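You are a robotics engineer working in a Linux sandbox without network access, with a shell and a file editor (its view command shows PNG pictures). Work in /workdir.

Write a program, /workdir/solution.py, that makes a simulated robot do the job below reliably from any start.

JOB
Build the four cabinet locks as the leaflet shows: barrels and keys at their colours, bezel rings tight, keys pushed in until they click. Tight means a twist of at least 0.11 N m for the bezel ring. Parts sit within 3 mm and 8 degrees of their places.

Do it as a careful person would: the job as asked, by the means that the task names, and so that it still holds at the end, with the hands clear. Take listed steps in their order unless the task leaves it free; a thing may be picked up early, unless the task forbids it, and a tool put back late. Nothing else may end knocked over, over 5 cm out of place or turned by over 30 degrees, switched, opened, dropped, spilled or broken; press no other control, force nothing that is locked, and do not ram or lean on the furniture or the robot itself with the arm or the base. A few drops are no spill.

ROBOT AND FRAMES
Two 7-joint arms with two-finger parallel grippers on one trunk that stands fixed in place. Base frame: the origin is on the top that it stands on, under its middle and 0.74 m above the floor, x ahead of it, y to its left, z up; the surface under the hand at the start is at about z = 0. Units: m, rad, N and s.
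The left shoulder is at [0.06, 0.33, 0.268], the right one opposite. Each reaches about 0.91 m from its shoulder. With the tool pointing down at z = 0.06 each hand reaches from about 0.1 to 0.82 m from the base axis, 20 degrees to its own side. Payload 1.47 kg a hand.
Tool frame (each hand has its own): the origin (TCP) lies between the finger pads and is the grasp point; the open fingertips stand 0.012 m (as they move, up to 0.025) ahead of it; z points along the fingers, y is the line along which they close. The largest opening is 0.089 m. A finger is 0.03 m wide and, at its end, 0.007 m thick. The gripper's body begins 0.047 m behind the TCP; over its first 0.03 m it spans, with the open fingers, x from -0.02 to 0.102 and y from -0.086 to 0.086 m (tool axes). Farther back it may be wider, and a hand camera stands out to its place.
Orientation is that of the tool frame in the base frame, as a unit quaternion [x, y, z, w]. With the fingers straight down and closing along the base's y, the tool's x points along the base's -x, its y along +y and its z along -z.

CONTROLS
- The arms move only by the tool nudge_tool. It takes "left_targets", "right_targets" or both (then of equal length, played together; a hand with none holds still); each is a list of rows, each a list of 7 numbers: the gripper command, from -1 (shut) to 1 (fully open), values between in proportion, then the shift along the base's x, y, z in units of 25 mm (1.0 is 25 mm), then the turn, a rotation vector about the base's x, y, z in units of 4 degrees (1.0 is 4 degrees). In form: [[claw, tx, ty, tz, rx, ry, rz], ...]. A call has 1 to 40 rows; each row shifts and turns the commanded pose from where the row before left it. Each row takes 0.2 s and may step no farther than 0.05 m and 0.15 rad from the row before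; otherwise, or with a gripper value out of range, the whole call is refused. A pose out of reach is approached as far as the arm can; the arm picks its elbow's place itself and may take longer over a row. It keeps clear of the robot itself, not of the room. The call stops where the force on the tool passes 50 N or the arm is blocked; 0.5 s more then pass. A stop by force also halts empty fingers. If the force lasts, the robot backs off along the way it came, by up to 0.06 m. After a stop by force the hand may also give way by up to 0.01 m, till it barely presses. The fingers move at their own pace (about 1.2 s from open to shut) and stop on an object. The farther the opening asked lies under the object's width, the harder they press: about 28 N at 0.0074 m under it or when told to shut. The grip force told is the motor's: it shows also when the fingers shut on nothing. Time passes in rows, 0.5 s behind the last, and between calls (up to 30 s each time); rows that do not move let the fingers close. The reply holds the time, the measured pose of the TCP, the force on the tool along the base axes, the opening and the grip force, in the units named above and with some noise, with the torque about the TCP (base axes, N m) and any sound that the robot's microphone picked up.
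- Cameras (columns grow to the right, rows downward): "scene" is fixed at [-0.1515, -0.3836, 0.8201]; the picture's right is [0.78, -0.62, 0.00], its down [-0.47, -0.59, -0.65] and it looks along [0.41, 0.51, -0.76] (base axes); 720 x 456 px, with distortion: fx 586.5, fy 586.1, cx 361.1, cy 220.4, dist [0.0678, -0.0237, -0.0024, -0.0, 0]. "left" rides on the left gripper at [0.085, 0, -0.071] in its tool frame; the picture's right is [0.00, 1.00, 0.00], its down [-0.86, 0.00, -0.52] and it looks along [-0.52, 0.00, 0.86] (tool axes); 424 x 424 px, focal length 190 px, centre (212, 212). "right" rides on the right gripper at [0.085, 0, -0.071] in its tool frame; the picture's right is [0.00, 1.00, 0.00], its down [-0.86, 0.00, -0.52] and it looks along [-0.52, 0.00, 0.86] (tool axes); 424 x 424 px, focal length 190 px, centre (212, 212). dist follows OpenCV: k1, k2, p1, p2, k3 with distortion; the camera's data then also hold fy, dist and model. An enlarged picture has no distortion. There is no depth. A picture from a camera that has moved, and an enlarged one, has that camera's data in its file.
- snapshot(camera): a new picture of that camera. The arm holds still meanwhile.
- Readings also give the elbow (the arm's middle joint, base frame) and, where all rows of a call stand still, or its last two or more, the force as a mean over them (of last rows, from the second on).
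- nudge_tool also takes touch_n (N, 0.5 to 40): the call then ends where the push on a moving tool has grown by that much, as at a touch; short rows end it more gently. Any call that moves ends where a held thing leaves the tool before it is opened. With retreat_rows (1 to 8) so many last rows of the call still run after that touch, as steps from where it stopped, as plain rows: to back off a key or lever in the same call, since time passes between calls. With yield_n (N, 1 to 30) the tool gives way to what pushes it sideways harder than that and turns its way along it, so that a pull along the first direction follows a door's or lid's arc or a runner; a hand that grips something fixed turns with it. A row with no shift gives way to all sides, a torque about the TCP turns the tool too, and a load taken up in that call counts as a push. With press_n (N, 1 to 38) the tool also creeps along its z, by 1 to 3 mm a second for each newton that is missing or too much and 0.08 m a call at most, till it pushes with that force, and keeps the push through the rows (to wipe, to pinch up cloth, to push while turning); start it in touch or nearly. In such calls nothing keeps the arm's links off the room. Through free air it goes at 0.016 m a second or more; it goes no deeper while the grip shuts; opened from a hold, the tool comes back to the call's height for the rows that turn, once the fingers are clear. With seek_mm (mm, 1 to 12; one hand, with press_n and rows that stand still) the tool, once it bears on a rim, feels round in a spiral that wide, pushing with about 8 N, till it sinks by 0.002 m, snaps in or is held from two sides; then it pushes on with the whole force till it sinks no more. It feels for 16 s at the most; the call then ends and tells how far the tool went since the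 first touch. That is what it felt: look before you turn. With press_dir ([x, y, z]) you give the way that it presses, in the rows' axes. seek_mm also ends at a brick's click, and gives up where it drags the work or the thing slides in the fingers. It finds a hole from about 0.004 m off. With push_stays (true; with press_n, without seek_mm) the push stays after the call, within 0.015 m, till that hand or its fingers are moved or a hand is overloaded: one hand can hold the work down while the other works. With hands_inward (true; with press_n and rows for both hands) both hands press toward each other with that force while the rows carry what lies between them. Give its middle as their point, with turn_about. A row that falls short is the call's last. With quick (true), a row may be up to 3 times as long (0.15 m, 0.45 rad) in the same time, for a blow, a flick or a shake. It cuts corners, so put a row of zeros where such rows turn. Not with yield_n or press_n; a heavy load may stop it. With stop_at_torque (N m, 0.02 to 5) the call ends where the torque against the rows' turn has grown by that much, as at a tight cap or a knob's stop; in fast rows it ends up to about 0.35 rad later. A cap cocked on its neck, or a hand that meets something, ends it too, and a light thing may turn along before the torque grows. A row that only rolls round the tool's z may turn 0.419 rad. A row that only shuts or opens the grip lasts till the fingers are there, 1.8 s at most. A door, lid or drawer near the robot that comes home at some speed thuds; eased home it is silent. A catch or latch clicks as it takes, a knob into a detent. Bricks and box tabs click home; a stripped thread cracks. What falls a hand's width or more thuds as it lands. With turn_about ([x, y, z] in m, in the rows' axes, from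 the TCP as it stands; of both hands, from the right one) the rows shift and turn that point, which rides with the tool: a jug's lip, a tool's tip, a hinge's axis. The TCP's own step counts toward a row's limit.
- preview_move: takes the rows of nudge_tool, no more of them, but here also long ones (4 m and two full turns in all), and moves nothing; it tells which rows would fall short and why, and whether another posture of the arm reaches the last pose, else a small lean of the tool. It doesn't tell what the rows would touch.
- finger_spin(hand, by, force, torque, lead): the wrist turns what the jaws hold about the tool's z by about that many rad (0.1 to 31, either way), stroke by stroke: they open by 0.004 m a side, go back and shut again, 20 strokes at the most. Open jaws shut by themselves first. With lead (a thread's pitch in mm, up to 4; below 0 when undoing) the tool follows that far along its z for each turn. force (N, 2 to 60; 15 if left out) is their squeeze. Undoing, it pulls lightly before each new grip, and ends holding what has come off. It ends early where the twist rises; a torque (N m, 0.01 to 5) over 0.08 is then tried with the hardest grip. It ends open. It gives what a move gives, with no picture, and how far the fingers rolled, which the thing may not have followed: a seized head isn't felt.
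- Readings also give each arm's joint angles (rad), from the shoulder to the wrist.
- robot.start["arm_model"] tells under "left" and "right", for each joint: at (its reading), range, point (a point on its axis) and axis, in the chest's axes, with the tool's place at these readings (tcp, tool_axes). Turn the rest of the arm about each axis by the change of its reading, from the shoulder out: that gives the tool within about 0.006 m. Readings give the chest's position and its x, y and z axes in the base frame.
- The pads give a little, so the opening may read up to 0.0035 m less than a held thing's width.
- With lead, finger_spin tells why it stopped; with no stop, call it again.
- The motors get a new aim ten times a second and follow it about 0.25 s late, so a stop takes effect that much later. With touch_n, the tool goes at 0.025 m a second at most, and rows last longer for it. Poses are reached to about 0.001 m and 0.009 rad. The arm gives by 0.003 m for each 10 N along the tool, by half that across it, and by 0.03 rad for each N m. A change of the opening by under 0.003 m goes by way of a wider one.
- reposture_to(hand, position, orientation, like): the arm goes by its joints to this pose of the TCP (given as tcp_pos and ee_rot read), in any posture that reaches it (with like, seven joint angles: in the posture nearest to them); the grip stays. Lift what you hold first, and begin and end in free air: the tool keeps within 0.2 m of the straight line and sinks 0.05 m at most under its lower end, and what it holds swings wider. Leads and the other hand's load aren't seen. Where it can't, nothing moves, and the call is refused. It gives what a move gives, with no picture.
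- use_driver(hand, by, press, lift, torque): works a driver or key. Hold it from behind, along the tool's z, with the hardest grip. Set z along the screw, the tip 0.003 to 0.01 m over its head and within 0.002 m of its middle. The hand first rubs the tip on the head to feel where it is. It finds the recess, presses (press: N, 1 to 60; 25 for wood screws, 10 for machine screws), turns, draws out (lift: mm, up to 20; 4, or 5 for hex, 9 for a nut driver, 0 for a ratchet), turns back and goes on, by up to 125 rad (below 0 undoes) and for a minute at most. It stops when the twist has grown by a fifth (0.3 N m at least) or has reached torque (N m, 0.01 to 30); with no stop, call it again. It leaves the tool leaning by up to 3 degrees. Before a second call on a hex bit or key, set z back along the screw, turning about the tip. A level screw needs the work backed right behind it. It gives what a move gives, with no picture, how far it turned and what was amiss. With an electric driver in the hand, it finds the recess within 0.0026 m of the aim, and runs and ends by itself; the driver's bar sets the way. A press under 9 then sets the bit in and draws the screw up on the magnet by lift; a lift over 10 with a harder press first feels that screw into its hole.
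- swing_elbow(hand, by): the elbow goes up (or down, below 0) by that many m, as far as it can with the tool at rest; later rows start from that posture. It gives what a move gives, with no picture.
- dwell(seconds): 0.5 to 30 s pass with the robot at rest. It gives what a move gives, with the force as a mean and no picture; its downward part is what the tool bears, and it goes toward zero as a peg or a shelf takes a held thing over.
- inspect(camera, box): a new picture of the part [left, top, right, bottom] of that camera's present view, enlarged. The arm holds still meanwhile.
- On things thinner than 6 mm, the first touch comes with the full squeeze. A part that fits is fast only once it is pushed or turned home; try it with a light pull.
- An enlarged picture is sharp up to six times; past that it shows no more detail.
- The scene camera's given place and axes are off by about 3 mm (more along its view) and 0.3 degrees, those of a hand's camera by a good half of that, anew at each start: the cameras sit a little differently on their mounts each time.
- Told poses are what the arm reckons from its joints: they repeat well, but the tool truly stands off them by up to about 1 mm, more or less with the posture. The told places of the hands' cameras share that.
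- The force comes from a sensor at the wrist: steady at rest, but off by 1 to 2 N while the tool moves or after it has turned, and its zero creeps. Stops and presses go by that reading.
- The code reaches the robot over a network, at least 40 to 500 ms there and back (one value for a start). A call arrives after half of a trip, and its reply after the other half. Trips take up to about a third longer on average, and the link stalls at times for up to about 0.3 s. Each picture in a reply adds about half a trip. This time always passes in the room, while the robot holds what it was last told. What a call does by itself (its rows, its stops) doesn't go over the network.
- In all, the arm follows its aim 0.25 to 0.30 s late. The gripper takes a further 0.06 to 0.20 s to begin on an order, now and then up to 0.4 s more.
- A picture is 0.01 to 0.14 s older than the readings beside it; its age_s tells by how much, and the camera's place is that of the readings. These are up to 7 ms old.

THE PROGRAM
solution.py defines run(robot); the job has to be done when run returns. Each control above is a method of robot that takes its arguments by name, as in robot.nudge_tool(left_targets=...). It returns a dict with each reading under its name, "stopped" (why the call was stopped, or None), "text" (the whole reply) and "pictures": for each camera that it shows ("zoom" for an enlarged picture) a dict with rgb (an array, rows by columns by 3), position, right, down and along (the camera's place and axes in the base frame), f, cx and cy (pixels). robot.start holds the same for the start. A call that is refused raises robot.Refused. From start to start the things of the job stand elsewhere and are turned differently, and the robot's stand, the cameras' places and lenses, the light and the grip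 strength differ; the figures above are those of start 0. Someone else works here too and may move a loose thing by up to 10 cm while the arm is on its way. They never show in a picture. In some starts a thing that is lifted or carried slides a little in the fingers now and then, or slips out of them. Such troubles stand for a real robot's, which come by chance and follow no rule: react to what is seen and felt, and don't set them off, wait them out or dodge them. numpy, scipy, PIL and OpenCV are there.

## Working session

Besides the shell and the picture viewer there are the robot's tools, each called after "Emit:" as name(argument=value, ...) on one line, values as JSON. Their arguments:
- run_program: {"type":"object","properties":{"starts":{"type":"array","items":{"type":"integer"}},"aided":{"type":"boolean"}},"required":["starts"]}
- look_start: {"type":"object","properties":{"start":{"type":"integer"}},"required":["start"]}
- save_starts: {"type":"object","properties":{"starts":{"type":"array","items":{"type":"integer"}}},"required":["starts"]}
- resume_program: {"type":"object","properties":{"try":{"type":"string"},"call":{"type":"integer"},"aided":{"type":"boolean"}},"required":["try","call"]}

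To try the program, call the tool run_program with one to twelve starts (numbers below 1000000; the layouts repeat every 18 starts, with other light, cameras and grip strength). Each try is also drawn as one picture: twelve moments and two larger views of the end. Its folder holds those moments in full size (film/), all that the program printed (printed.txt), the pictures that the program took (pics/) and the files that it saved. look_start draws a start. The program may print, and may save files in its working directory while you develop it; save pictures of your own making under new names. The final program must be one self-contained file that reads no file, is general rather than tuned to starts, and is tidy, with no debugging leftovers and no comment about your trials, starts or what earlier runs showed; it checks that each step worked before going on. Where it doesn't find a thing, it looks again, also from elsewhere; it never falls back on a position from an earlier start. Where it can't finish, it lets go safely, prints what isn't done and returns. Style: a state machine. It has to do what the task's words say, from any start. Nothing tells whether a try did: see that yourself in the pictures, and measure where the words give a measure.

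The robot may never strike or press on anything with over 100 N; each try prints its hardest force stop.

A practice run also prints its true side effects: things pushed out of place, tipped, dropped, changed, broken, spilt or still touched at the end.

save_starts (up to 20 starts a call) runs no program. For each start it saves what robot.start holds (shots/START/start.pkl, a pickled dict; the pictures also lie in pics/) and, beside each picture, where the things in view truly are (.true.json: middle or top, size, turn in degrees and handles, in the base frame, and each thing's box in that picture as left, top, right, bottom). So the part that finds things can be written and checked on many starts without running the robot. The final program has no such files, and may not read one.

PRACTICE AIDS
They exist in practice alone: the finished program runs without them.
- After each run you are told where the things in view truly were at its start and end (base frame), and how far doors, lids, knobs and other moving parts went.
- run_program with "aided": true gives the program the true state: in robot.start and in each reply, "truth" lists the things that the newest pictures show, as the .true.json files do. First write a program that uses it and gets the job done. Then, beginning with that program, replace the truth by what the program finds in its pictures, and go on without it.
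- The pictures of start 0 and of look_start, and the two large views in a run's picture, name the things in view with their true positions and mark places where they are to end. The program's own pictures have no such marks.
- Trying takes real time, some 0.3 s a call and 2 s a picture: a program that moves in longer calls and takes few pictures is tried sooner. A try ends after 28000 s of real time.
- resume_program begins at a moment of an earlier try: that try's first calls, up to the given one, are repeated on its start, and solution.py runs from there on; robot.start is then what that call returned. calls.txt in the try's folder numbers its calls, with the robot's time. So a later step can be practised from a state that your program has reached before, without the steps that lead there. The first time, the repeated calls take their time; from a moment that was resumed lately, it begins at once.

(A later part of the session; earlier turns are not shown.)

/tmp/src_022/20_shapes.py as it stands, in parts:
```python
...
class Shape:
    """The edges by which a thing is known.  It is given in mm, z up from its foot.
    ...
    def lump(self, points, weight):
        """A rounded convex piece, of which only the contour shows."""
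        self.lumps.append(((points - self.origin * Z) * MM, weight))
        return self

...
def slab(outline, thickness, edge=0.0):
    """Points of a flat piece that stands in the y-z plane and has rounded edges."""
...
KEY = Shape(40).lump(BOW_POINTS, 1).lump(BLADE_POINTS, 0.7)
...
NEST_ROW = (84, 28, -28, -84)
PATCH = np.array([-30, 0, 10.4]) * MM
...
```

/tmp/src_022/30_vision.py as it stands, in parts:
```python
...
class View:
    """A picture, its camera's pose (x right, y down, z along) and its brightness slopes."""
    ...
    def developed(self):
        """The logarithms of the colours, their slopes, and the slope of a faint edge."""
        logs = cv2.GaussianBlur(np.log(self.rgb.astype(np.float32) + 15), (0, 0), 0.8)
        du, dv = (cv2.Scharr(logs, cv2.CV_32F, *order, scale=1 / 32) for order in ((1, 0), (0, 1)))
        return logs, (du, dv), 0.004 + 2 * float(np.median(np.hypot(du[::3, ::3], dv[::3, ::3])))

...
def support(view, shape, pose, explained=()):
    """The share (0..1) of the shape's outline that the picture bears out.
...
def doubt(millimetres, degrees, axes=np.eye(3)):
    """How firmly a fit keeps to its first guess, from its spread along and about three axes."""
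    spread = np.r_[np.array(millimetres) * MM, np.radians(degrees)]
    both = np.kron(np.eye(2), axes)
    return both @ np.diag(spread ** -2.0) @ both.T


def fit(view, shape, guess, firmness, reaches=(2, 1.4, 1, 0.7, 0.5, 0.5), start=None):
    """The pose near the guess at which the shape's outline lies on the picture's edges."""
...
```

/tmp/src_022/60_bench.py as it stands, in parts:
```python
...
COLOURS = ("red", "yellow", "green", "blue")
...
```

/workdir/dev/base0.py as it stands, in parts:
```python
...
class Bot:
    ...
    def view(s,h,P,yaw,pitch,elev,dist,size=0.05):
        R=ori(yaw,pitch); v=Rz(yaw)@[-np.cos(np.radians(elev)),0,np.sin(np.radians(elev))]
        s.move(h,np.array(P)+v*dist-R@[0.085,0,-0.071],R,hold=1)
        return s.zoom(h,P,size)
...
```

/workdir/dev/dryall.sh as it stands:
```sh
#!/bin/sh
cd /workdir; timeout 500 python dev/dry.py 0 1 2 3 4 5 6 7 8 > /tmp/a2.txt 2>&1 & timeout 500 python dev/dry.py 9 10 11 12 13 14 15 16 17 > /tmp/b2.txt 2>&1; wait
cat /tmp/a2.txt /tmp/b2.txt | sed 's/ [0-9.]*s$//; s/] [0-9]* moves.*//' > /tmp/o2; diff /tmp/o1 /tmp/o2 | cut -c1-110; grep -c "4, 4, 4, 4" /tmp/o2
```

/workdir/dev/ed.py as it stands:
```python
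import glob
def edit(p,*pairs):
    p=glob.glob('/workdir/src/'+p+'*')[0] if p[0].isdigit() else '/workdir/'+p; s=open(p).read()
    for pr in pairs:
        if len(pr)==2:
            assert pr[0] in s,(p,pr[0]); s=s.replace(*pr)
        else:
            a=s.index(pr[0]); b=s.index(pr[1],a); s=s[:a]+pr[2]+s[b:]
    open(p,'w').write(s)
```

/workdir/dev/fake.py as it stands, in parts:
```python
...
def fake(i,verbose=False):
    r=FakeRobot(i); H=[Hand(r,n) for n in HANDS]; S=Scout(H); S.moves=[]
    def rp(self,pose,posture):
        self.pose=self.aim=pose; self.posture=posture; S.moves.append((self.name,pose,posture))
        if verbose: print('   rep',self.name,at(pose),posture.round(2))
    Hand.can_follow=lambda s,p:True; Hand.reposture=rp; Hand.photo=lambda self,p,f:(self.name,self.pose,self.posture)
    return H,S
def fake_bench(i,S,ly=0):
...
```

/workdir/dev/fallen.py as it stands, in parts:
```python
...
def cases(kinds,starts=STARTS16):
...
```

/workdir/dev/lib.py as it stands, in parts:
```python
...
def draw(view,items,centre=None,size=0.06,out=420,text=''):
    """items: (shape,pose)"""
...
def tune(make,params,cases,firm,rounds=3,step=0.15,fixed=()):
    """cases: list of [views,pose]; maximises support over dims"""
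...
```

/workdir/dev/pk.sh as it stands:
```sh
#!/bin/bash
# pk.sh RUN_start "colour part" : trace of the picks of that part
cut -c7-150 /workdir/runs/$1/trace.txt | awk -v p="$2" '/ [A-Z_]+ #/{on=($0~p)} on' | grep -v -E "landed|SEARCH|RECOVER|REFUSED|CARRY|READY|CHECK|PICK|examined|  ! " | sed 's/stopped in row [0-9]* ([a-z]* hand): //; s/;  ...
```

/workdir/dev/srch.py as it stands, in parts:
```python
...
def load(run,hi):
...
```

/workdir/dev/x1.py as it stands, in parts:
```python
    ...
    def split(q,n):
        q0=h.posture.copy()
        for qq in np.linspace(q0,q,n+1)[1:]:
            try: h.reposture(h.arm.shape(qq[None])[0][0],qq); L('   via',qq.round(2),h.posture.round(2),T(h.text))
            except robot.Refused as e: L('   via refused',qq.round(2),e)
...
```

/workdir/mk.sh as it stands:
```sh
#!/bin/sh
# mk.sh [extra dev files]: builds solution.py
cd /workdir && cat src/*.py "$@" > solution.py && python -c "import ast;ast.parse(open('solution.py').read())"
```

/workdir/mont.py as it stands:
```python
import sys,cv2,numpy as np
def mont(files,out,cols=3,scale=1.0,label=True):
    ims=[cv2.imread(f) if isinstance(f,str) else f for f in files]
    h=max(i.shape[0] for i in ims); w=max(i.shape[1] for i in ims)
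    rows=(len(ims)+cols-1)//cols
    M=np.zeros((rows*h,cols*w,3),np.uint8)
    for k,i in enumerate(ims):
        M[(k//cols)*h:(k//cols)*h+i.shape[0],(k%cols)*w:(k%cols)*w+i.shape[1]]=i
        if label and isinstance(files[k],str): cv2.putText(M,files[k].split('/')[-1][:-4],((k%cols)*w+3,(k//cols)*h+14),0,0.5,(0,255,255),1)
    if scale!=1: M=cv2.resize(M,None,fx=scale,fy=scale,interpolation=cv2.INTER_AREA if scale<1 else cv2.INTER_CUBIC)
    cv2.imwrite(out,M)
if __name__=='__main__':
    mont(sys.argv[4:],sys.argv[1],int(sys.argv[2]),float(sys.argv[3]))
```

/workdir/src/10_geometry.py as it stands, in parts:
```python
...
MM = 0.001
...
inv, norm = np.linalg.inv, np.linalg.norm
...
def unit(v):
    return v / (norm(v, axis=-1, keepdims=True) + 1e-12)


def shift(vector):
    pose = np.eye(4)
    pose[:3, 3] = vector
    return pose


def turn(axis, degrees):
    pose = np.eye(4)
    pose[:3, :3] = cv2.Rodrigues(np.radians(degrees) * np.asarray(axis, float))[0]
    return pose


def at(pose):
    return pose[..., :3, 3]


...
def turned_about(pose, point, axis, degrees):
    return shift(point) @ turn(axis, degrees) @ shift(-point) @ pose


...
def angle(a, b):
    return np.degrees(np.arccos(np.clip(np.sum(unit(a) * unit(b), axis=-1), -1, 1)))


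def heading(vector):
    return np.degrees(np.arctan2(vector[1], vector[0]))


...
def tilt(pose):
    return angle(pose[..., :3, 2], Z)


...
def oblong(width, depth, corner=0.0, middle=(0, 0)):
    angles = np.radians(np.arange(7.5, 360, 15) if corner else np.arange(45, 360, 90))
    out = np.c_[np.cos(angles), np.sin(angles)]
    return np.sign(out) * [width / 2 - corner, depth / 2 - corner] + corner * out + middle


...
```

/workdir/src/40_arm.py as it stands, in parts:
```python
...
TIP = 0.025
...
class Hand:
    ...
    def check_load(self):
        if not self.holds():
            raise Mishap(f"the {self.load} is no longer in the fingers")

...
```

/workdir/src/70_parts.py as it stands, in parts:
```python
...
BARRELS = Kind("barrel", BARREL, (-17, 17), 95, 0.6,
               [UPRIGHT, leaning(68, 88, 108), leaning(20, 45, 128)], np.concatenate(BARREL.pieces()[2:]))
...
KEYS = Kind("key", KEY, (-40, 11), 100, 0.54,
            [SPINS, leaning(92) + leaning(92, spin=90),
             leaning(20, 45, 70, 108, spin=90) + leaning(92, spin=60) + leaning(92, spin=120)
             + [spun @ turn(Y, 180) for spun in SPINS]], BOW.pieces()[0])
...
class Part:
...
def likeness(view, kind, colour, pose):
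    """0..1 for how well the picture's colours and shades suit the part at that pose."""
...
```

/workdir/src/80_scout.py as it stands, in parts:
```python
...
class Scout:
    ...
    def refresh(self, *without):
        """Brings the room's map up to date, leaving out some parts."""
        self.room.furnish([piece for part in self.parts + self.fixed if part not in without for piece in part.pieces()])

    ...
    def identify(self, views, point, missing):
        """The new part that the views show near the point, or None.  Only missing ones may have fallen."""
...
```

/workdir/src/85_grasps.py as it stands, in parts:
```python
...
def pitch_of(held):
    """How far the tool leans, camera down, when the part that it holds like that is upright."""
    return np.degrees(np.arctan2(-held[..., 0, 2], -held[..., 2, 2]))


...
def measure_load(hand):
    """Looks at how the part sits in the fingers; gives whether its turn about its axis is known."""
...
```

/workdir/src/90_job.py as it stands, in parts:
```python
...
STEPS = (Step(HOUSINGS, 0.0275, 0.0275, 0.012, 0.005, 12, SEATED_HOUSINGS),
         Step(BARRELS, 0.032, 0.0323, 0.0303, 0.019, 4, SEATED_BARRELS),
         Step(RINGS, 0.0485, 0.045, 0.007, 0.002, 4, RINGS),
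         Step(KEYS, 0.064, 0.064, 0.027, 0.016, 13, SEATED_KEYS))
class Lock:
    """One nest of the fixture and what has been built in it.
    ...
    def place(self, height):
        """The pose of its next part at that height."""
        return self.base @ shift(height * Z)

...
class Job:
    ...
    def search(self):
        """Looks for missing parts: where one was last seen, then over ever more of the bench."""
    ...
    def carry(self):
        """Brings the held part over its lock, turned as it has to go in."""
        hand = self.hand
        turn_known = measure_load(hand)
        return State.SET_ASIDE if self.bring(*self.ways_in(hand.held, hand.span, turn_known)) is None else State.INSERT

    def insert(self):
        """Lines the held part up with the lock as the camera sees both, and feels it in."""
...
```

```bash
cd /workdir && cat > /tmp/kl2.py <<'E'
exec(open('/workdir/dev/lib.py').read())
E=pickle.load(open('/tmp/kl.pkl','rb')); ims=[]
for e in E:
    if (e['run'],e['n']) in [('030_start5',1258),('031_start10',1294),('031_start12',1018),('031_start16',1015),('031_start16',1022),('031_start17',1038)]:
        v=View(cv2.imdecode(e['jpg'],1),e['cam'],e['f'],e['c'],e['screens'],e['grey']); g=e['pose']@e['held']
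        p=fit(v,KEY,g,doubt((.8,.5,.3),(.5,1,1),e['pose'][:3,:3]))
        ims.append(draw(v,[(KEY,p)],carry(g,-.013*Z),.066,460,f"{e['n']} {support(v,KEY,p):.2f}"))
cv2.imwrite('/tmp/m.png',np.vstack([np.hstack(ims[:3]),np.hstack(ims[3:6])]))
E
timeout 100 python /tmp/kl2.py; dev/pk.sh 031_start17 "red key" | grep -v -E "fit_spin|sight|load" | head -24; dev/pk.sh 031_start17 "red key" | tail -16
```

```text
 1715 grasp right [299.1, -215.8, 66.0] tilt 180.0 yaw 0.8 held [0.0, 0.0, 18.0] tilt 180.0 yaw -0.0
 1722 feel #966 left -0.1 off [0.5, 0.2] F [0.2, -0.1, 0.1] w 15.2
 1724 shut 6.4 F [0.1, -1.4, 0.2]
 1729 shut 0.0 F [0.1, -0.1, 0.2]
 1729 DROPPED red key
 1730 TRUE [0.321, -0.196, 0.02] 94 red key
 1730 MISHAP the red key is no longer in the fingers
 1756 note #992 red key [306.9, -193.4, 19.8] tilt 93.4 yaw -4.6 0.60
 1756 DRAG #992 red red key
 1768 shut 0.0 F [0.0, 0.6, 0.0]
 1777 feel #998 left 1.9 off [0.1, -0.2] F [-0.1, 0.0, 0.3] w 0.0
 1794 TRUE [0.288, -0.189, 0.033] 180 red key
 1822 note #1023 red key [288.4, -188.4, 19.4] tilt 180.0 yaw 167.5 0.51
 1844 grasp left [291.0, -176.4, 38.1] tilt 120.0 yaw -102.5 held [-10.0, 0.0, 20.0] tilt 60.0 yaw 90.0
 1851 feel #1032 left 1.9 off [0.9, -0.2] F [0.1, 0.0, 0.8] w 32.0
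 1854 shut 23.6 F [0.1, 0.1, 0.1]
 1857 SET_ASIDE #1038 red red key
 1870 feel #1046 left 3.1 off [0.5, 0.5] F [0.2, 0.1, 0.6] w 23.6
 1891 note #1057 red key [170.5, -80.1, 11.4] tilt 180.0 yaw -180.0 0.62
 1903 grasp left [170.5, -70.4, 28.6] tilt 120.0 yaw -90.0 held [-10.0, 0.0, 17.0] tilt 60.0 yaw 90.0
 1909 feel #1067 left 0.2 off [-0.4, -0.3] F [0.1, -0.3, 0.3] w 32.0
 1910 shut 23.2 F [0.1, -0.2, 0.2]
 1914 SET_ASIDE #1072 red red key
 1937 feel #1086 left 3.2 off [0.3, 0.2] F [-0.1, 0.1, 0.8] w 23.2
 3462 SET_ASIDE #2058 red red key
 3463 load #2060 [0.2, -0.1, 0.1] swing 0.1 True
 3475 feel #2065 left 8.3 off [0.2, -0.1] F [0.0, 0.2, 0.3] w 6.4
 3482 TRUE [0.378, -0.073, 0.012] 94 red key
 3487 note #2074 red key [371.6, -85.3, 12.1] tilt 96.5 yaw 63.5 0.62
 3493 grasp right [365.9, -96.4, 28.4] tilt 128.5 yaw 62.3 held [-5.1, 0.0, 19.9] tilt 135.0 yaw -180.0
 3495 sight #2080 red key [0.4, -0.8, -0.0] 0.78
 3499 feel #2082 left -0.1 off [-0.2, -0.4] F [0.1, -0.2, 0.1] w 14.8
 3500 shut 6.4 F [-0.1, -0.2, 0.0]
 3504 load #2087 [-4.8, 0.1, 5.1] swing 0.1 True
 3518 INSERT #2097 red red key
 3519 load #2099 [-0.1, 0.0, 0.4] swing 0.1 True
 3521 sight #2101 bezel ring [0.3, 0.3, 0.0] 0.74
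 3521 fit_spin 0.41 yaw -7.6
 3526 feel #2103 left 0.3 off [-0.8, -0.4] F [-2.0, 1.0, 1.6] w 6.4
 3541 check #2113 red key [0.2, -0.4, 3.8] tilt 2.2 yaw -6.8 0.84
```

View /tmp/m.png

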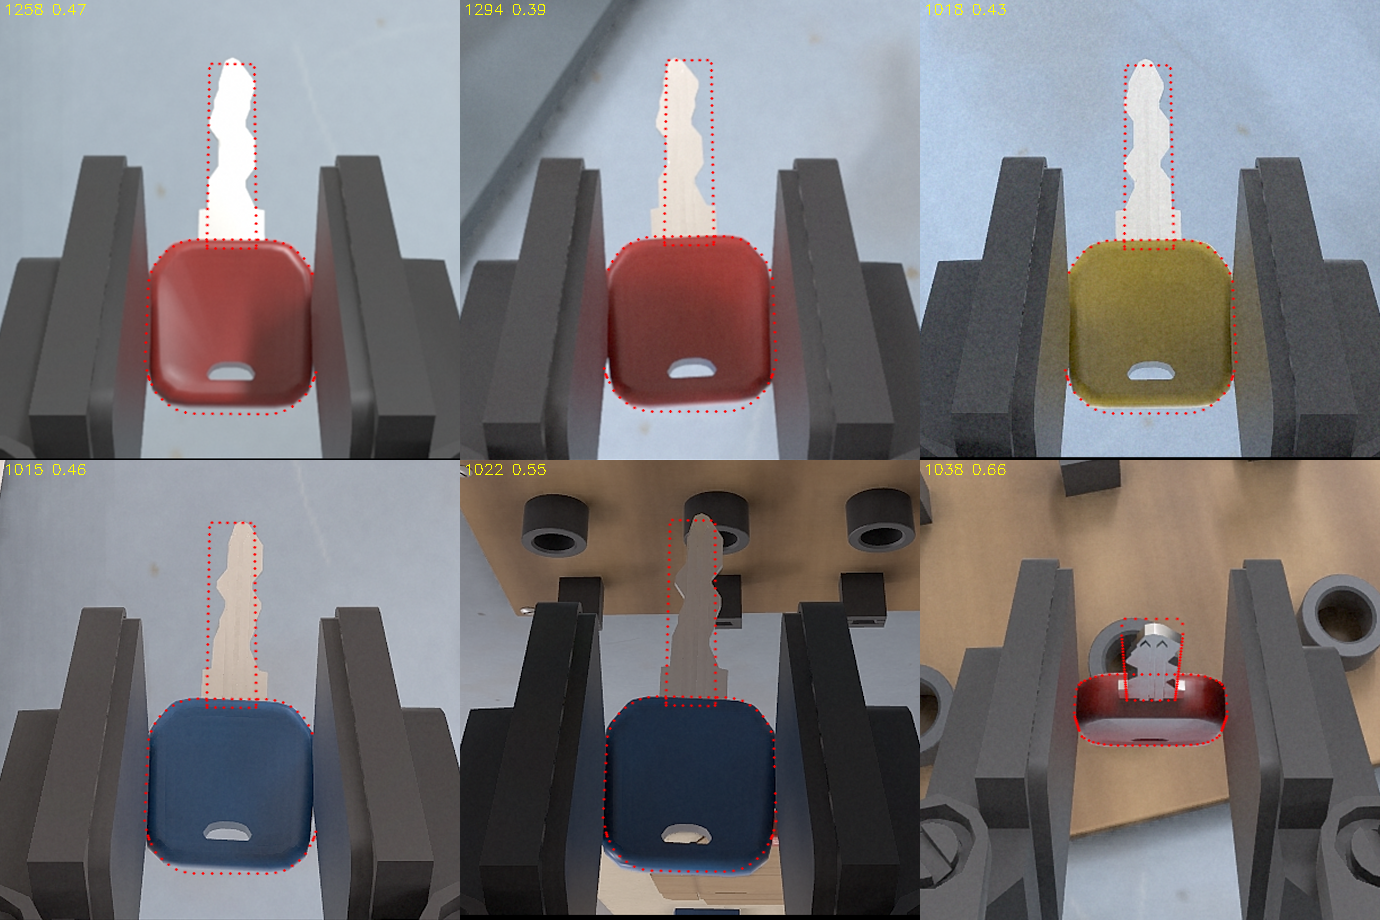

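```bash
cd /workdir && for s in 10 16; do grep FLIPPED runs/031_start$s/trace.txt; dev/pk.sh 031_start$s "bezel" | grep -E "grasp|note|MISHAP|SET_|TRUE|check" | cut -c1-120 | head -24; echo; done; for s in 10 13; do grep -A12 DRAG runs/031_start$s/trace.txt | grep -E "DRAG|feel|note|TRUE|MISH|!" | cut -c7-130; grep -B6 DRAG runs/031_start$s/trace.txt | grep note| cut -c7-130; done
```

```text
  279   259 FLIPPED [0.18010555 0.2545203  0.0065    ]
 895 grasp right [217.7, 164.0, 36.0] tilt 180.0 yaw -22.1 held [0.0, 0.0, 21.5] tilt 180.0 yaw 15.0
 1019 check #725 bezel ring [0.2, 0.7, 0.7] tilt 0.7 yaw -2.9 0.89
 1024 grasp left [275.4, 199.7, 36.0] tilt 180.0 yaw -61.8 held [-0.0, 0.0, 21.5] tilt 180.0 yaw -0.0
 1148 check #765 bezel ring [-0.0, -0.1, 0.4] tilt 0.4 yaw 1.0 0.90
 1159 grasp right [179.6, 244.8, 28.2] tilt 120.0 yaw 87.3 held [-13.9, 0.0, 19.3] tilt 60.0 yaw -0.0
 1168 SET_ASIDE #779 green bezel ring
 1189 TRUE [0.412, -0.02, 0.015] 90 bezel ring
 1201 note #802 bezel ring [412.4, -20.4, 14.4] tilt 90.1 yaw -89.7 0.71
 1209 grasp right [412.3, -5.7, 29.3] tilt 164.9 yaw 90.3 held [-10.3, 0.0, 18.2] tilt 105.0 yaw -0.0
 1341 check #844 bezel ring [-0.2, -0.1, 0.8] tilt 0.3 yaw -0.6 0.89
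 1343 grasp left [289.4, 303.4, 28.0] tilt 180.0 yaw 47.8 held [-0.0, -0.0, 21.5] tilt 180.0 yaw 150.0
 1453 check #882 bezel ring [-0.2, 0.1, 1.1] tilt 0.2 yaw -1.8 0.89

  287   290 FLIPPED [0.12101736 0.19292818 0.0065    ]
 844 grasp left [325.9, 175.3, 36.0] tilt 180.0 yaw -57.6 held [-0.0, 0.0, 21.5] tilt 180.0 yaw 15.0
 972 check #615 bezel ring [0.2, -0.6, 0.6] tilt 0.5 yaw -1.0 0.89
 975 grasp left [382.6, 213.3, 36.0] tilt 180.0 yaw 7.7 held [0.0, 0.0, 21.5] tilt 180.0 yaw 60.0
 1096 check #654 bezel ring [0.0, 0.2, 0.6] tilt 0.7 yaw -0.6 0.89
 1100 grasp left [458.9, 164.7, 33.8] tilt 161.3 yaw -0.9 held [0.0, 0.0, 23.0] tilt 180.0 yaw -0.0
 1232 check #696 bezel ring [0.2, -0.2, 0.8] tilt 0.3 yaw -1.3 0.89
 1241 grasp right [130.7, 191.8, 28.2] tilt 120.0 yaw 173.3 held [-13.9, 0.0, 19.3] tilt 60.0 yaw 90.0
 1253 SET_ASIDE #709 blue bezel ring
 1275 TRUE [0.412, -0.02, 0.015] 90 bezel ring
 1289 note #729 bezel ring [412.0, -19.7, 14.4] tilt 89.9 yaw 89.9 0.68
 1300 grasp left [412.0, 0.9, 30.5] tilt 150.1 yaw -90.1 held [9.9, 0.0, 24.3] tilt 120.0 yaw 180.0
 1421 check #771 bezel ring [-0.1, -0.4, 1.0] tilt 0.6 yaw -1.3 0.90

 1492 DRAG #909 red red key
 1519   ! 914 nudge_tool stopped in row 34 (left hand): the force on the tool changed by as much as was asked; the commanded
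 1519   feel #914 left 2.0 off [-0.1, -0.4] F [0.2, -0.3, 0.6] w 0.0
 1533   TRUE [0.248, -0.29, 0.011] 90 red key
 1572   note #944 red key [236.3, -282.3, 11.4] tilt 87.9 yaw -123.3 0.49
 1572 DRAG #944 red red key
 1603   ! 950 nudge_tool stopped in row 33 (right hand): the force on the tool changed by as much as was asked; the commande
 1603   feel #950 left 1.8 off [0.6, 0.4] F [0.0, -0.2, 0.2] w 0.0
 1617   TRUE [0.226, -0.27, 0.011] 90 red key
 1647   note #975 red key [214.5, -262.5, 11.7] tilt 90.5 yaw -129.6 0.53
 1492   note #909 red key [253.6, -286.1, 11.5] tilt 92.6 yaw -122.3 0.49
 1572   note #944 red key [236.3, -282.3, 11.4] tilt 87.9 yaw -123.3 0.49
  669 DRAG #400 yellow yellow barrel
  688   feel #405 left 0.8 off [0.2, -0.3] F [-0.2, 0.2, 2.5] w 0.0
  705   TRUE [0.211, -0.018, 0.007] 88 yellow barrel
  711   note #418 yellow barrel [210.5, -18.1, 6.9] tilt 88.6 yaw 119.5 0.65
  730   feel #426 left 0.1 off [0.2, -0.2] F [0.5, 0.1, 0.0] w 23.1
  669   note #400 yellow barrel [242.2, -73.2, 6.9] tilt 88.6 yaw 111.7 0.66
```

```bash
cd /workdir && cat > /tmp/kt.py <<'E'
exec(open('/workdir/dev/lib.py').read())
E=pickle.load(open('/tmp/kl.pkl','rb')); cases=[]
for e in E:
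    if e['tag']=='carry' and e['T'] and abs(tilt(e['pose']@e['held'])-e['T']['tilt'])<5:
        v=View(cv2.imdecode(e['jpg'],1),e['cam'],e['f'],e['c'],e['screens'],e['grey']); g=e['pose']@e['held']
        g=turned_about(g,at(g),unit(np.cross(Z,g[:3,2])),e['T']['tilt']-tilt(g))
        g=shift(np.array(e['T']['centre'])-carry(g,-.0145*Z))@g
        if angle(g[:3,1]*np.sign(g[:3,1]@(v.eye-at(g))),v.eye-at(g))<50: cases.append([v,g,g])
print(len(cases),E[0]['T'])
View.developed=functools.lru_cache(None)(View.developed.__wrapped__)
def make(w,lo,hi,r,t,e,bw,tip):
    return Shape(40).lump(slab(oblong(w,hi-lo,r,(0,(hi+lo)/2)),t,e)[:,[1,0,2]],1).lump(slab(oblong(bw,29-tip,0,(0,14.5+tip/2)),2)[:,[1,0,2]],.7)
tune(make,dict(w=23.2,lo=28.8,hi=51,r=7,t=6.2,e=1.6,bw=7,tip=0),cases[:24],doubt((.5,.5,.5),(2,2,2)),4,.25,('tip',))
print(np.mean([(inv(c[2])@c[1])[:3,3] for c in cases[:24]],0)*1000)
E
timeout 500 python /tmp/kt.py
```

```text
25 {'name': 'green key', 'centre': [0.253, -0.299, 0.073], 'size': [0.006, 0.024, 0.051], 'yaw': 40.0, 'tilt': 90, 'foot_top_z': [0.07, 0.076]}
0.474 {'w': 22.7, 'lo': 28.3, 'hi': 50.67, 'r': 6.5, 't': 6.54, 'e': 1.66, 'bw': 6.5, 'tip': 0}
0.527 {'w': 22.43, 'lo': 28.47, 'hi': 50.75, 'r': 6.0, 't': 6.04, 'e': 1.6, 'bw': 6.34, 'tip': 0}
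0.541 {'w': 22.59, 'lo': 28.51, 'hi': 50.82, 'r': 5.68, 't': 6.01, 'e': 1.79, 'bw': 6.19, 'tip': 0}
0.56 {'w': 22.48, 'lo': 28.59, 'hi': 50.93, 'r': 5.56, 't': 6.51, 'e': 1.71, 'bw': 6.4, 'tip': 0}
[-0.0207  0.0309 -0.0698]
```

```bash
cd /workdir && cat > /tmp/kt2.py <<'E'
exec(open('/workdir/dev/lib.py').read())
import os
if not os.path.exists('/tmp/kk.pkl'):
    keep=[]
    for fn in sorted(glob.glob('/workdir/runs/031_*/views.pkl')):
        f=open(fn,'rb')
        while True:
            try: e=pickle.load(f)
            except EOFError: break
            T=[t for t in e['truth'] or [] if 'key' in t['name'] and norm(np.array(t['centre'])-e['point'])<.022]
            if T and norm(at(e['cam'])-e['point'])<.3 and not e['load']: e['T']=T[0]; e['run']=fn.split('/')[3]; keep.append(e)
    pickle.dump(keep,open('/tmp/kk.pkl','wb'))
E=pickle.load(open('/tmp/kk.pkl','rb'))
def make(w,lo,hi,r,t,e,bw,blade=True):
    s=Shape(40).lump(slab(oblong(w,hi-lo,r,(0,(hi+lo)/2)),t,e)[:,[1,0,2]],1)
    return s.lump(slab(oblong(bw,29,0,(0,14.5)),2)[:,[1,0,2]],.7) if blade else s
M=[(23.2,28.5,51.5,7,6.2,1.6,7),(22.6,28.7,51,5.7,6.2,1.7,6.5),(22.3,28.9,51,5.5,6.2,1.7,6.5),(22.6,28.7,51,6.3,6.2,1.7,6.5)]
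R=collections.defaultdict(list)
for e in E:
    T=e['T']; v=View(cv2.imdecode(e['jpg'],1),e['cam'],e['f'],e['c'],e['screens'],e['grey'])
    if T['tilt']<3: g=shift(np.array(T['centre'])+.0145*Z)@turn(Z,T['yaw']+90); k='seated' if T['centre'][2]>.04 else 'holder'
    elif T['tilt']==90 and T['centre'][2]<.012:
        gs=[shift(T['centre'])@turn(Z,T['yaw']+a)@turn(Y,90)@turn(Z,90)@shift(.0145*Z) for a in (0,90,180,270)]
        g=max(gs,key=lambda g:likeness(v,KEYS,T['name'].split()[0],g)); k='flat'
    else: continue
    r=[]
    for m in M:
        sh=make(*m,k!='seated'); p=fit(v,sh,g,doubt((1,1,.3),(1,1,3))); r.append(support(v,sh,p))
    R[k].append(r)
for k in R: print(k,len(R[k]),np.mean(R[k],0).round(3),np.percentile(R[k],10,axis=0).round(2))
E
timeout 550 python /tmp/kt2.py
```

```text
holder 70 [0.629 0.619 0.608 0.601] [0.57 0.51 0.49 0.49]
flat 62 [0.509 0.555 0.549 0.552] [0.25 0.26 0.26 0.26]
seated 66 [0.81  0.806 0.784 0.776] [0.76 0.74 0.7  0.69]
```

```bash
cd /workdir && sed -i 's/^M=.*/M=[(23.2,28.5,51.5,7,6.2,1.6,7),(23,28.7,51,5.7,6.2,1.7,6.5),(23,28.7,51.1,5.7,6.2,1.6,7),(22.9,28.7,51,5.2,6.2,1.7,6.7),(23.2,28.8,51,6,6.2,1.7,6.7)]/' /tmp/kt2.py; timeout 550 python /tmp/kt2.py
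```

```text
holder 70 [0.629 0.613 0.618 0.608 0.611] [0.57 0.52 0.54 0.53 0.53]
flat 62 [0.509 0.539 0.524 0.52  0.53 ] [0.25 0.27 0.26 0.27 0.25]
seated 66 [0.81  0.81  0.81  0.793 0.806] [0.76 0.77 0.77 0.75 0.76]
```

```bash
cd /workdir && python - <<'E'
import sys; sys.path.insert(0,'/workdir/dev')
from ed import edit
edit('20',('oblong(23.2, 23, 7, (0, 40))','oblong(22.8, 22.4, 5.8, (0, 39.9))'),('oblong(7, 29, 0, (0, 14.5))','oblong(6.8, 29, 0, (0, 14.5))'))
edit('85',('''    lean, pads = 2 if part.kind is BARRELS else 0.5, carry(hand.pose, (TIP - 0.006) * Z)
''','''    lean = 2 if part.kind is BARRELS or part.kind is KEYS and hand.span > 0.02 else 0.5
    pads = carry(hand.pose, (TIP - 0.006) * Z)
    visible_drops = (0, 3, 6, 9) if angle(Z, view.eye - pads) > 17 else (0,)
'''),('itertools.product((0, 3, 6, 9), (0, -10, 10))','itertools.product(visible_drops, (0, -10, 10))'))
edit('90',('(8 if lean else 2) * MM','(20 if lean else 2) * MM'))
E
cat > /tmp/kl3.py <<'E'
exec(open('/workdir/dev/lib.py').read())
E=pickle.load(open('/tmp/kl.pkl','rb'))
class H: check_load=lambda s:0
h=H(); out=[]
for e in E:
    v=View(cv2.imdecode(e['jpg'],1),e['cam'],e['f'],e['c'],e['screens'],e['grey'])
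    if e['tag']=='carry':
        h.held=e['held']; h.span=.0232; h.load=Part(KEYS,'red',None); g=e['pose']@h.held
        if SNAP and abs(tilt(g)-90)<6: h.held=inv(e['pose'])@turned_about(g,at(g),unit(np.cross(Z,g[:3,2])),90-tilt(g))
        k=0
    h.pose=e['pose']; h.photo=lambda *a:v; measure_load(h); k+=1
    if e['tag']=='insert' and k==2 and e['T']:
        b=e['pose']@h.held; d=(np.array(e['T']['centre'])-carry(b,-.0145*Z))@b[:3,:3]*1000; out.append([*d,tilt(b)-e['T']['tilt']])
        if abs(d).max()>1.2: print(e['run'][1:],e['n'],f"p{pitch_of(h.held):.0f}",d.round(1),'tilt',round(tilt(b),1),e['T']['tilt'])
print(len(out),np.sqrt(np.mean(np.square(out),0)))
E
for s in 0 1; do (echo "SNAP=$s"; cat /tmp/kl3.py) > /tmp/kl3_$s.py; timeout 550 python /tmp/kl3_$s.py > /tmp/k$s.txt 2>&1 & done; wait; cat /tmp/k0.txt /tmp/k1.txt
```

```text
29_start16 1187 p-62 [1.  1.  2.1] tilt 1.6 1
29_start8 970 p30 [-0.7  3.7 -0. ] tilt 0.3 2
30_start13 1016 p30 [-0.   2.6  0.6] tilt 0.7 2
30_start13 1134 p-63 [-0.2 -1.2 -0.2] tilt 1.1 2
30_start13 1278 p-45 [ 0.2 -3.7  0.8] tilt 1.6 10
30_start2 983 p-65 [ 0.7 -0.3  2. ] tilt 3.6 1
30_start5 1263 p30 [-0.5  3.6  0.2] tilt 0.3 4
31_start10 1302 p30 [-0.1  2.2  0.4] tilt 0.9 4
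31_start10 1369 p-44 [ 0.4  1.5 -0.6] tilt 0.9 3
31_start12 1022 p30 [-0.2  2.9  0.3] tilt 0.6 4
31_start12 1228 p-65 [ 0.2 -0.   1.8] tilt 3.5 2
31_start13 986 p30 [-0.5  3.   1.1] tilt 1.2 3
31_start16 1022 p30 [-0.9  1.2  0.1] tilt 1.7 3
31 [0.497  1.6326 0.756  2.2276]
29_start16 1187 p-63 [1.  1.  2.1] tilt 1.7 1
29_start8 970 p32 [-0.7  3.3 -0.2] tilt 2.1 2
30_start13 1016 p32 [-0.   2.5  0.5] tilt 1.5 2
30_start13 1134 p-63 [-0.2 -1.3 -0. ] tilt 1.6 2
30_start13 1278 p-45 [ 0.2 -3.7  0.8] tilt 1.6 10
30_start5 1263 p34 [-0.5  2.7 -0.1] tilt 3.7 4
31_start10 1302 p32 [-0.1  2.   0.4] tilt 2.5 4
31_start10 1369 p-44 [ 0.4  1.5 -0.6] tilt 0.9 3
31_start12 1022 p34 [-0.1  2.1  0.1] tilt 4.0 4
31_start13 986 p33 [-0.4  2.4  0.9] tilt 3.5 3
31 [0.4956 1.4579 0.5807 1.7835]
```

```bash
cd /workdir && python - <<'E'
import sys; sys.path.insert(0,'/workdir/dev')
from ed import edit
edit('85',('''    visible_drops = (0, 3, 6, 9) if angle(Z, view.eye - pads) > 17 else (0,)
''','''    ray = np.r_[unit(view.eye - pads), 0, 0, 0]
    visible_drops = (0, 3, 6, 9) if angle(Z, ray[:3]) > 17 else (0,)
'''),('''5 if swing else 0.7, 1), axes)
''','''5 if swing else 0.7, 1), axes) + np.outer(ray, ray) / (0.3 * MM) ** 2
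'''))
edit('80',('''            part.pose = shift(at(part.pose)) @ turn(Z, heading(axis)) @ turn(Y, tilt(part.pose)) @ turn(Z, 90 * flat)
''','''            lean = 90 if flat and abs(tilt(part.pose) - 90) < 5 else tilt(part.pose)
            part.pose = shift(at(part.pose)) @ turn(Z, heading(axis)) @ turn(Y, lean) @ turn(Z, 90 * flat)
'''))
E
timeout 550 python /tmp/kl3_1.py
```

```text
29_start16 1187 p-63 [1.  1.  2.1] tilt 1.7 1
29_start8 970 p32 [-0.8  1.4 -0.8] tilt 1.6 2
30_start13 1134 p-63 [-0.2 -1.3 -0. ] tilt 1.6 2
30_start13 1278 p-45 [ 0.2 -3.6  0.9] tilt 1.6 10
31_start10 1369 p-44 [ 0.4  1.5 -0.6] tilt 0.9 3
31 [0.5063 0.9926 0.5916 1.791 ]
```

```bash
cd /workdir && python - <<'E'
import sys; sys.path.insert(0,'/workdir/dev')
from ed import edit
edit('85',('part.kind is KEYS and hand.span > 0.02 else 0.5','by_edges(hand) else 0.5'),
('''def measure_load(hand):''','''def by_edges(hand):
    """Whether the hand holds a key by the edges of its bow, between which it swings easily."""
    return hand.load.kind is KEYS and hand.span > 0.02


def measure_load(hand):'''))
edit('90',('''* Z) @ goal, step.force)
            hand.check_load()''','''* Z) @ goal, 3 if by_edges(hand) else step.force)
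            hand.check_load()'''))
E
cat > /tmp/top.py <<'E'
exec(open('/workdir/dev/lib.py').read()); exec(open('/workdir/dev/fake.py').read())
ims=[]
for i,lo,hi,c in ((16,1053,1075,'blue'),(10,1401,1420,'red'),(17,1349,1370,'blue')):
    H,S=fake(i); T=fake_bench(i,S)
    for y,cc in zip(NEST_ROW,COLOURS):
        l=Lock(cc,S.fixture@shift(y*MM*Y))
        for st in STEPS[:3+(cc!=c)]: S.fixed.append(Part(st.built,cc if st.kind.paint is not None else None,l.place(st.end)))
        if cc==c: pt=at(l.place(.064))
    S.refresh(); f=open(f'/workdir/runs/031_start{i}/views.pkl','rb'); V=[]
    while True:
        e=pickle.load(f)
        if e['n']>hi: break
        if e['n']>=lo-16 and e['tag'] in('check','recover'): V.append(View(cv2.imdecode(e['jpg'],1),e['cam'],e['f'],e['c'],e['screens'],e['grey'])); tr=[t for t in e['truth'] if t['name']==c+' key']
    print(i,len(V),tr)
    for vs in (V[-1:],V[:2],V[:3],V[1:4]):
        p=S.identify(vs,pt,[(KEYS,c)]); print('  ',len(vs),p,p and (carry(p.pose,-.0145*Z),round(tilt(p.pose)),round(p.score,2)))
    ims+=[draw(v,[(KEY,p.pose)] if p else [],pt,.08,330) for v in V[:4]]
cv2.imwrite('/tmp/m.png',np.vstack([np.hstack(ims[i:i+4]) for i in range(0,12,4)]))
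E
timeout 500 python /tmp/top.py
```

```text
16 6 [{'name': 'blue key', 'centre': [0.295, -0.122, 0.054], 'size': [0.006, 0.024, 0.051], 'yaw': 120.0, 'tilt': 90, 'foot_top_z': [0.051, 0.058]}]
   1 blue key (array([ 0.2675, -0.1198,  0.0256]), 100, np.float64(0.26))
   2 blue key (array([ 0.2952, -0.1219,  0.0532]), 88, np.float64(0.35))
   3 blue key (array([ 0.2954, -0.1217,  0.0541]), 87, np.float64(0.34))
   3 blue key (array([ 0.2957, -0.1217,  0.0547]), 89, np.float64(0.34))
10 7 [{'name': 'red key', 'centre': [0.298, 0.018, 0.054], 'size': [0.006, 0.024, 0.051], 'yaw': -48.0, 'tilt': 90, 'foot_top_z': [0.051, 0.058]}]
   1 red key (array([0.2843, 0.0072, 0.0216]), 72, np.float64(0.26))
   2 red key (array([0.298 , 0.0172, 0.057 ]), 97, np.float64(0.34))
   3 red key (array([0.298 , 0.0172, 0.0557]), 94, np.float64(0.32))
   3 red key (array([0.2984, 0.017 , 0.0543]), 90, np.float64(0.37))
17 7 []
   1 blue key (array([ 0.2885, -0.0316,  0.027 ]), 71, np.float64(0.36))
   2 blue key (array([ 0.2997, -0.0217,  0.0545]), 76, np.float64(0.35))
   3 blue key (array([ 0.2997, -0.0217,  0.0544]), 76, np.float64(0.37))
   3 blue key (array([ 0.2999, -0.0214,  0.0564]), 86, np.float64(0.37))
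```

View /tmp/m.png

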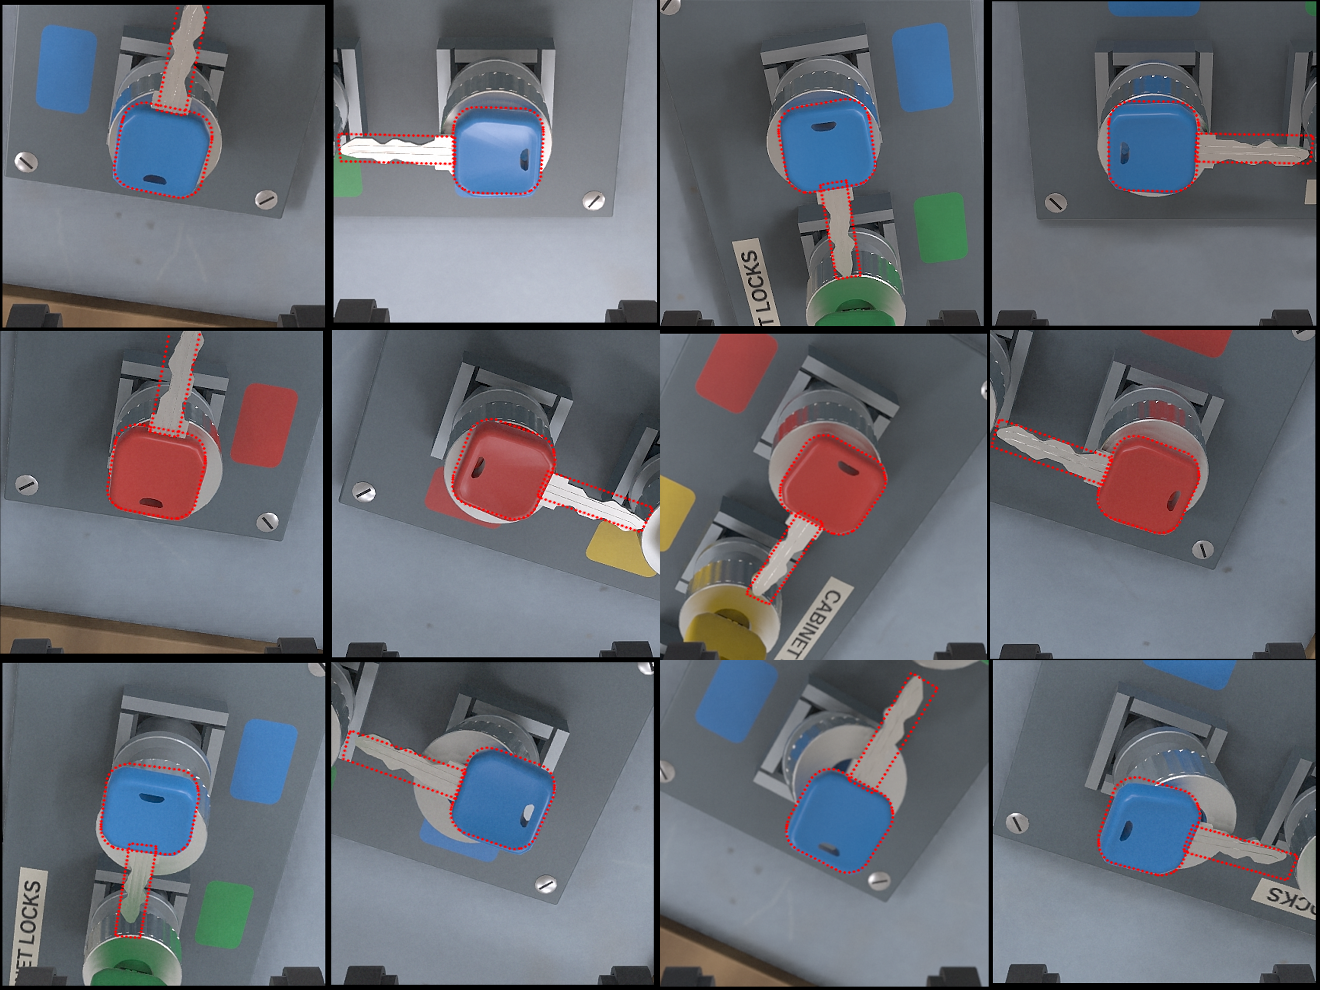

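```bash
cd /workdir && cat > /tmp/top2.py <<'E'
exec(open('/workdir/dev/lib.py').read()); exec(open('/workdir/dev/fake.py').read())
for i in eval(sys.argv[1]):
    H,S=fake(i); T=fake_bench(i,S); f=open(f'/workdir/runs/031_start{i}/views.pkl','rb'); V=[]
    import re
    m=re.search(r'fixture \[(.*?)\] tilt 0.0 yaw (\S+)',open(f'/workdir/runs/031_start{i}/trace.txt').read()); S.fixture=shift(np.array(eval(m[1]))*MM)@turn(Z,float(m[2]))
    Ls=[Lock(cc,S.fixture@shift(y*MM*Y)) for y,cc in zip(NEST_ROW,COLOURS)]; out=[]
    while len(out)<12:
        e=pickle.load(f)
        if e['tag']=='check': V.append(View(cv2.imdecode(e['jpg'],1),e['cam'],e['f'],e['c'],e['screens'],e['grey'])); pt=e['point']
        elif V:
            l=min(Ls,key=lambda l:norm(at(l.base)-pt)); st=min(STEPS,key=lambda s:abs(s.end-pt[2])); S.fixed.append(Part(st.built,l.colour if st.kind.paint is not None else None,l.place(st.end))); S.refresh()
            r=[S.identify(V[:2],q,[(KEYS,l.colour)]+[(BARRELS,l.colour)]*(st is STEPS[0])) for q in (carry(l.base,PATCH),pt)]
            out.append([p and (p.kind.name[0],round(float(p.score),2)) for p in r]); V=[]
    print(i,out)
E
timeout 550 python /tmp/top2.py "2,10" > /tmp/a.txt 2>&1 & timeout 550 python /tmp/top2.py "12,16" > /tmp/b.txt 2>&1; wait; cat /tmp/a.txt /tmp/b.txt
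```

```text
2 [[('b', 0.15), ('b', 0.16)], [('b', 0.17), ('b', 0.18)], [('b', 0.12), ('b', 0.19)], [('b', 0.16), ('b', 0.19)], [('b', 0.13), ('b', 0.16)], [('b', 0.13), ('b', 0.16)], [('b', 0.14), ('b', 0.14)], [('b', 0.12), ('b', 0.14)], [('b', 0.15), ('b', 0.14)], [('b', 0.13), ('b', 0.14)], [('k', 0.07), None], [('k', 0.12), None]]
10 [[('b', 0.15), ('b', 0.16)], [('b', 0.16), ('b', 0.16)], [('b', 0.11), ('b', 0.18)], [('b', 0.13), ('b', 0.13)], [('b', 0.16), ('b', 0.13)], [('b', 0.16), ('b', 0.13)], [('b', 0.16), ('b', 0.12)], [('b', 0.13), ('b', 0.15)], [('b', 0.16), ('b', 0.16)], [('b', 0.11), ('b', 0.16)], [('b', 0.15), ('b', 0.12)], [('k', 0.07), None]]
12 [[('b', 0.14), ('b', 0.16)], [('b', 0.15), ('b', 0.13)], [('b', 0.14), ('b', 0.14)], [('b', 0.12), ('b', 0.28)], [('b', 0.17), ('b', 0.13)], [('b', 0.11), ('b', 0.13)], [('b', 0.16), ('b', 0.16)], [('b', 0.11), ('b', 0.12)], [('b', 0.16), ('b', 0.13)], [('b', 0.11), ('h', 0.04)], [('k', 0.11), None], [('k', 0.05), None]]
16 [[('b', 0.16), ('b', 0.18)], [('b', 0.15), ('b', 0.22)], [('b', 0.16), ('b', 0.17)], [('b', 0.2), ('b', 0.17)], [('b', 0.17), ('b', 0.18)], [('b', 0.17), ('b', 0.16)], [('b', 0.19), ('b', 0.18)], [('b', 0.17), ('b', 0.14)], [('b', 0.15), ('b', 0.15)], [('b', 0.15), ('b', 0.14)], [('k', 0.07), None], [('k', 0.13), None]]
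```

```bash
cd /workdir && python - <<'E'
import sys; sys.path.insert(0,'/workdir/dev')
from ed import edit
edit('80',('least - 0.06 * bool(part.colour):','least - {KEYS: 0.12, BARRELS: 0.06}.get(part.kind, 0):'),
('''                break
            point = at(part.pose)
''','''                break
            point = at(part.pose) if part.score > 0.4 else (point + at(part.pose)) / 2
'''))
E
dev/dryall.sh; ./mk.sh dev/trace.py; cp -r src /tmp/src_032
```

```text
10,11c10,12
<     housing [327.   1.  14.] tilt 99 right tooltilt 24 pitch -75 [ 1.4  0.  19.6] 0.028
<     aside housing [ 430. -140.   17.]
---
>     housing [327.   1.  14.] tilt 99 left tooltilt 24 pitch -75 [-21.5   0.   27.1] 0.021
>     aside housing [410. 120.  17.]
>     housing [127. -10.  17.] tilt 0 right tooltilt 8 pitch 8 [ 2.2  0.  30.8] 0.021
43c44
<     bezel ring [139. 388.   7.] tilt 0 left tooltilt 30 pitch 30 [ 2.3  0.  27.7] 0.0286
---
>     bezel ring [139. 388.   7.] tilt 0 left tooltilt 30 pitch 30 [ 2.3 -0.  26.9] 0.0286
61,62c62,63
<     housing [78. 15. 17.] tilt 0 left tooltilt 30 pitch 30 [-0.7 -0.  15.7] 0.028
<     aside housing [210. -60.  17.]
---
>     housing [78. 15. 17.] tilt 0 right tooltilt 60 pitch -60 [-4.7  0.  16.2] 0.028
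>     aside housing [430.   0.  17.]
87c88
<     bezel ring [123. 261.   7.] tilt 0 right tooltilt 22 pitch 22 [-4.3  0.  28. ] 0.0286
---
>     bezel ring [123. 261.   7.] tilt 0 right tooltilt 22 pitch 22 [-4.3  0.  27.2] 0.0286
18
```

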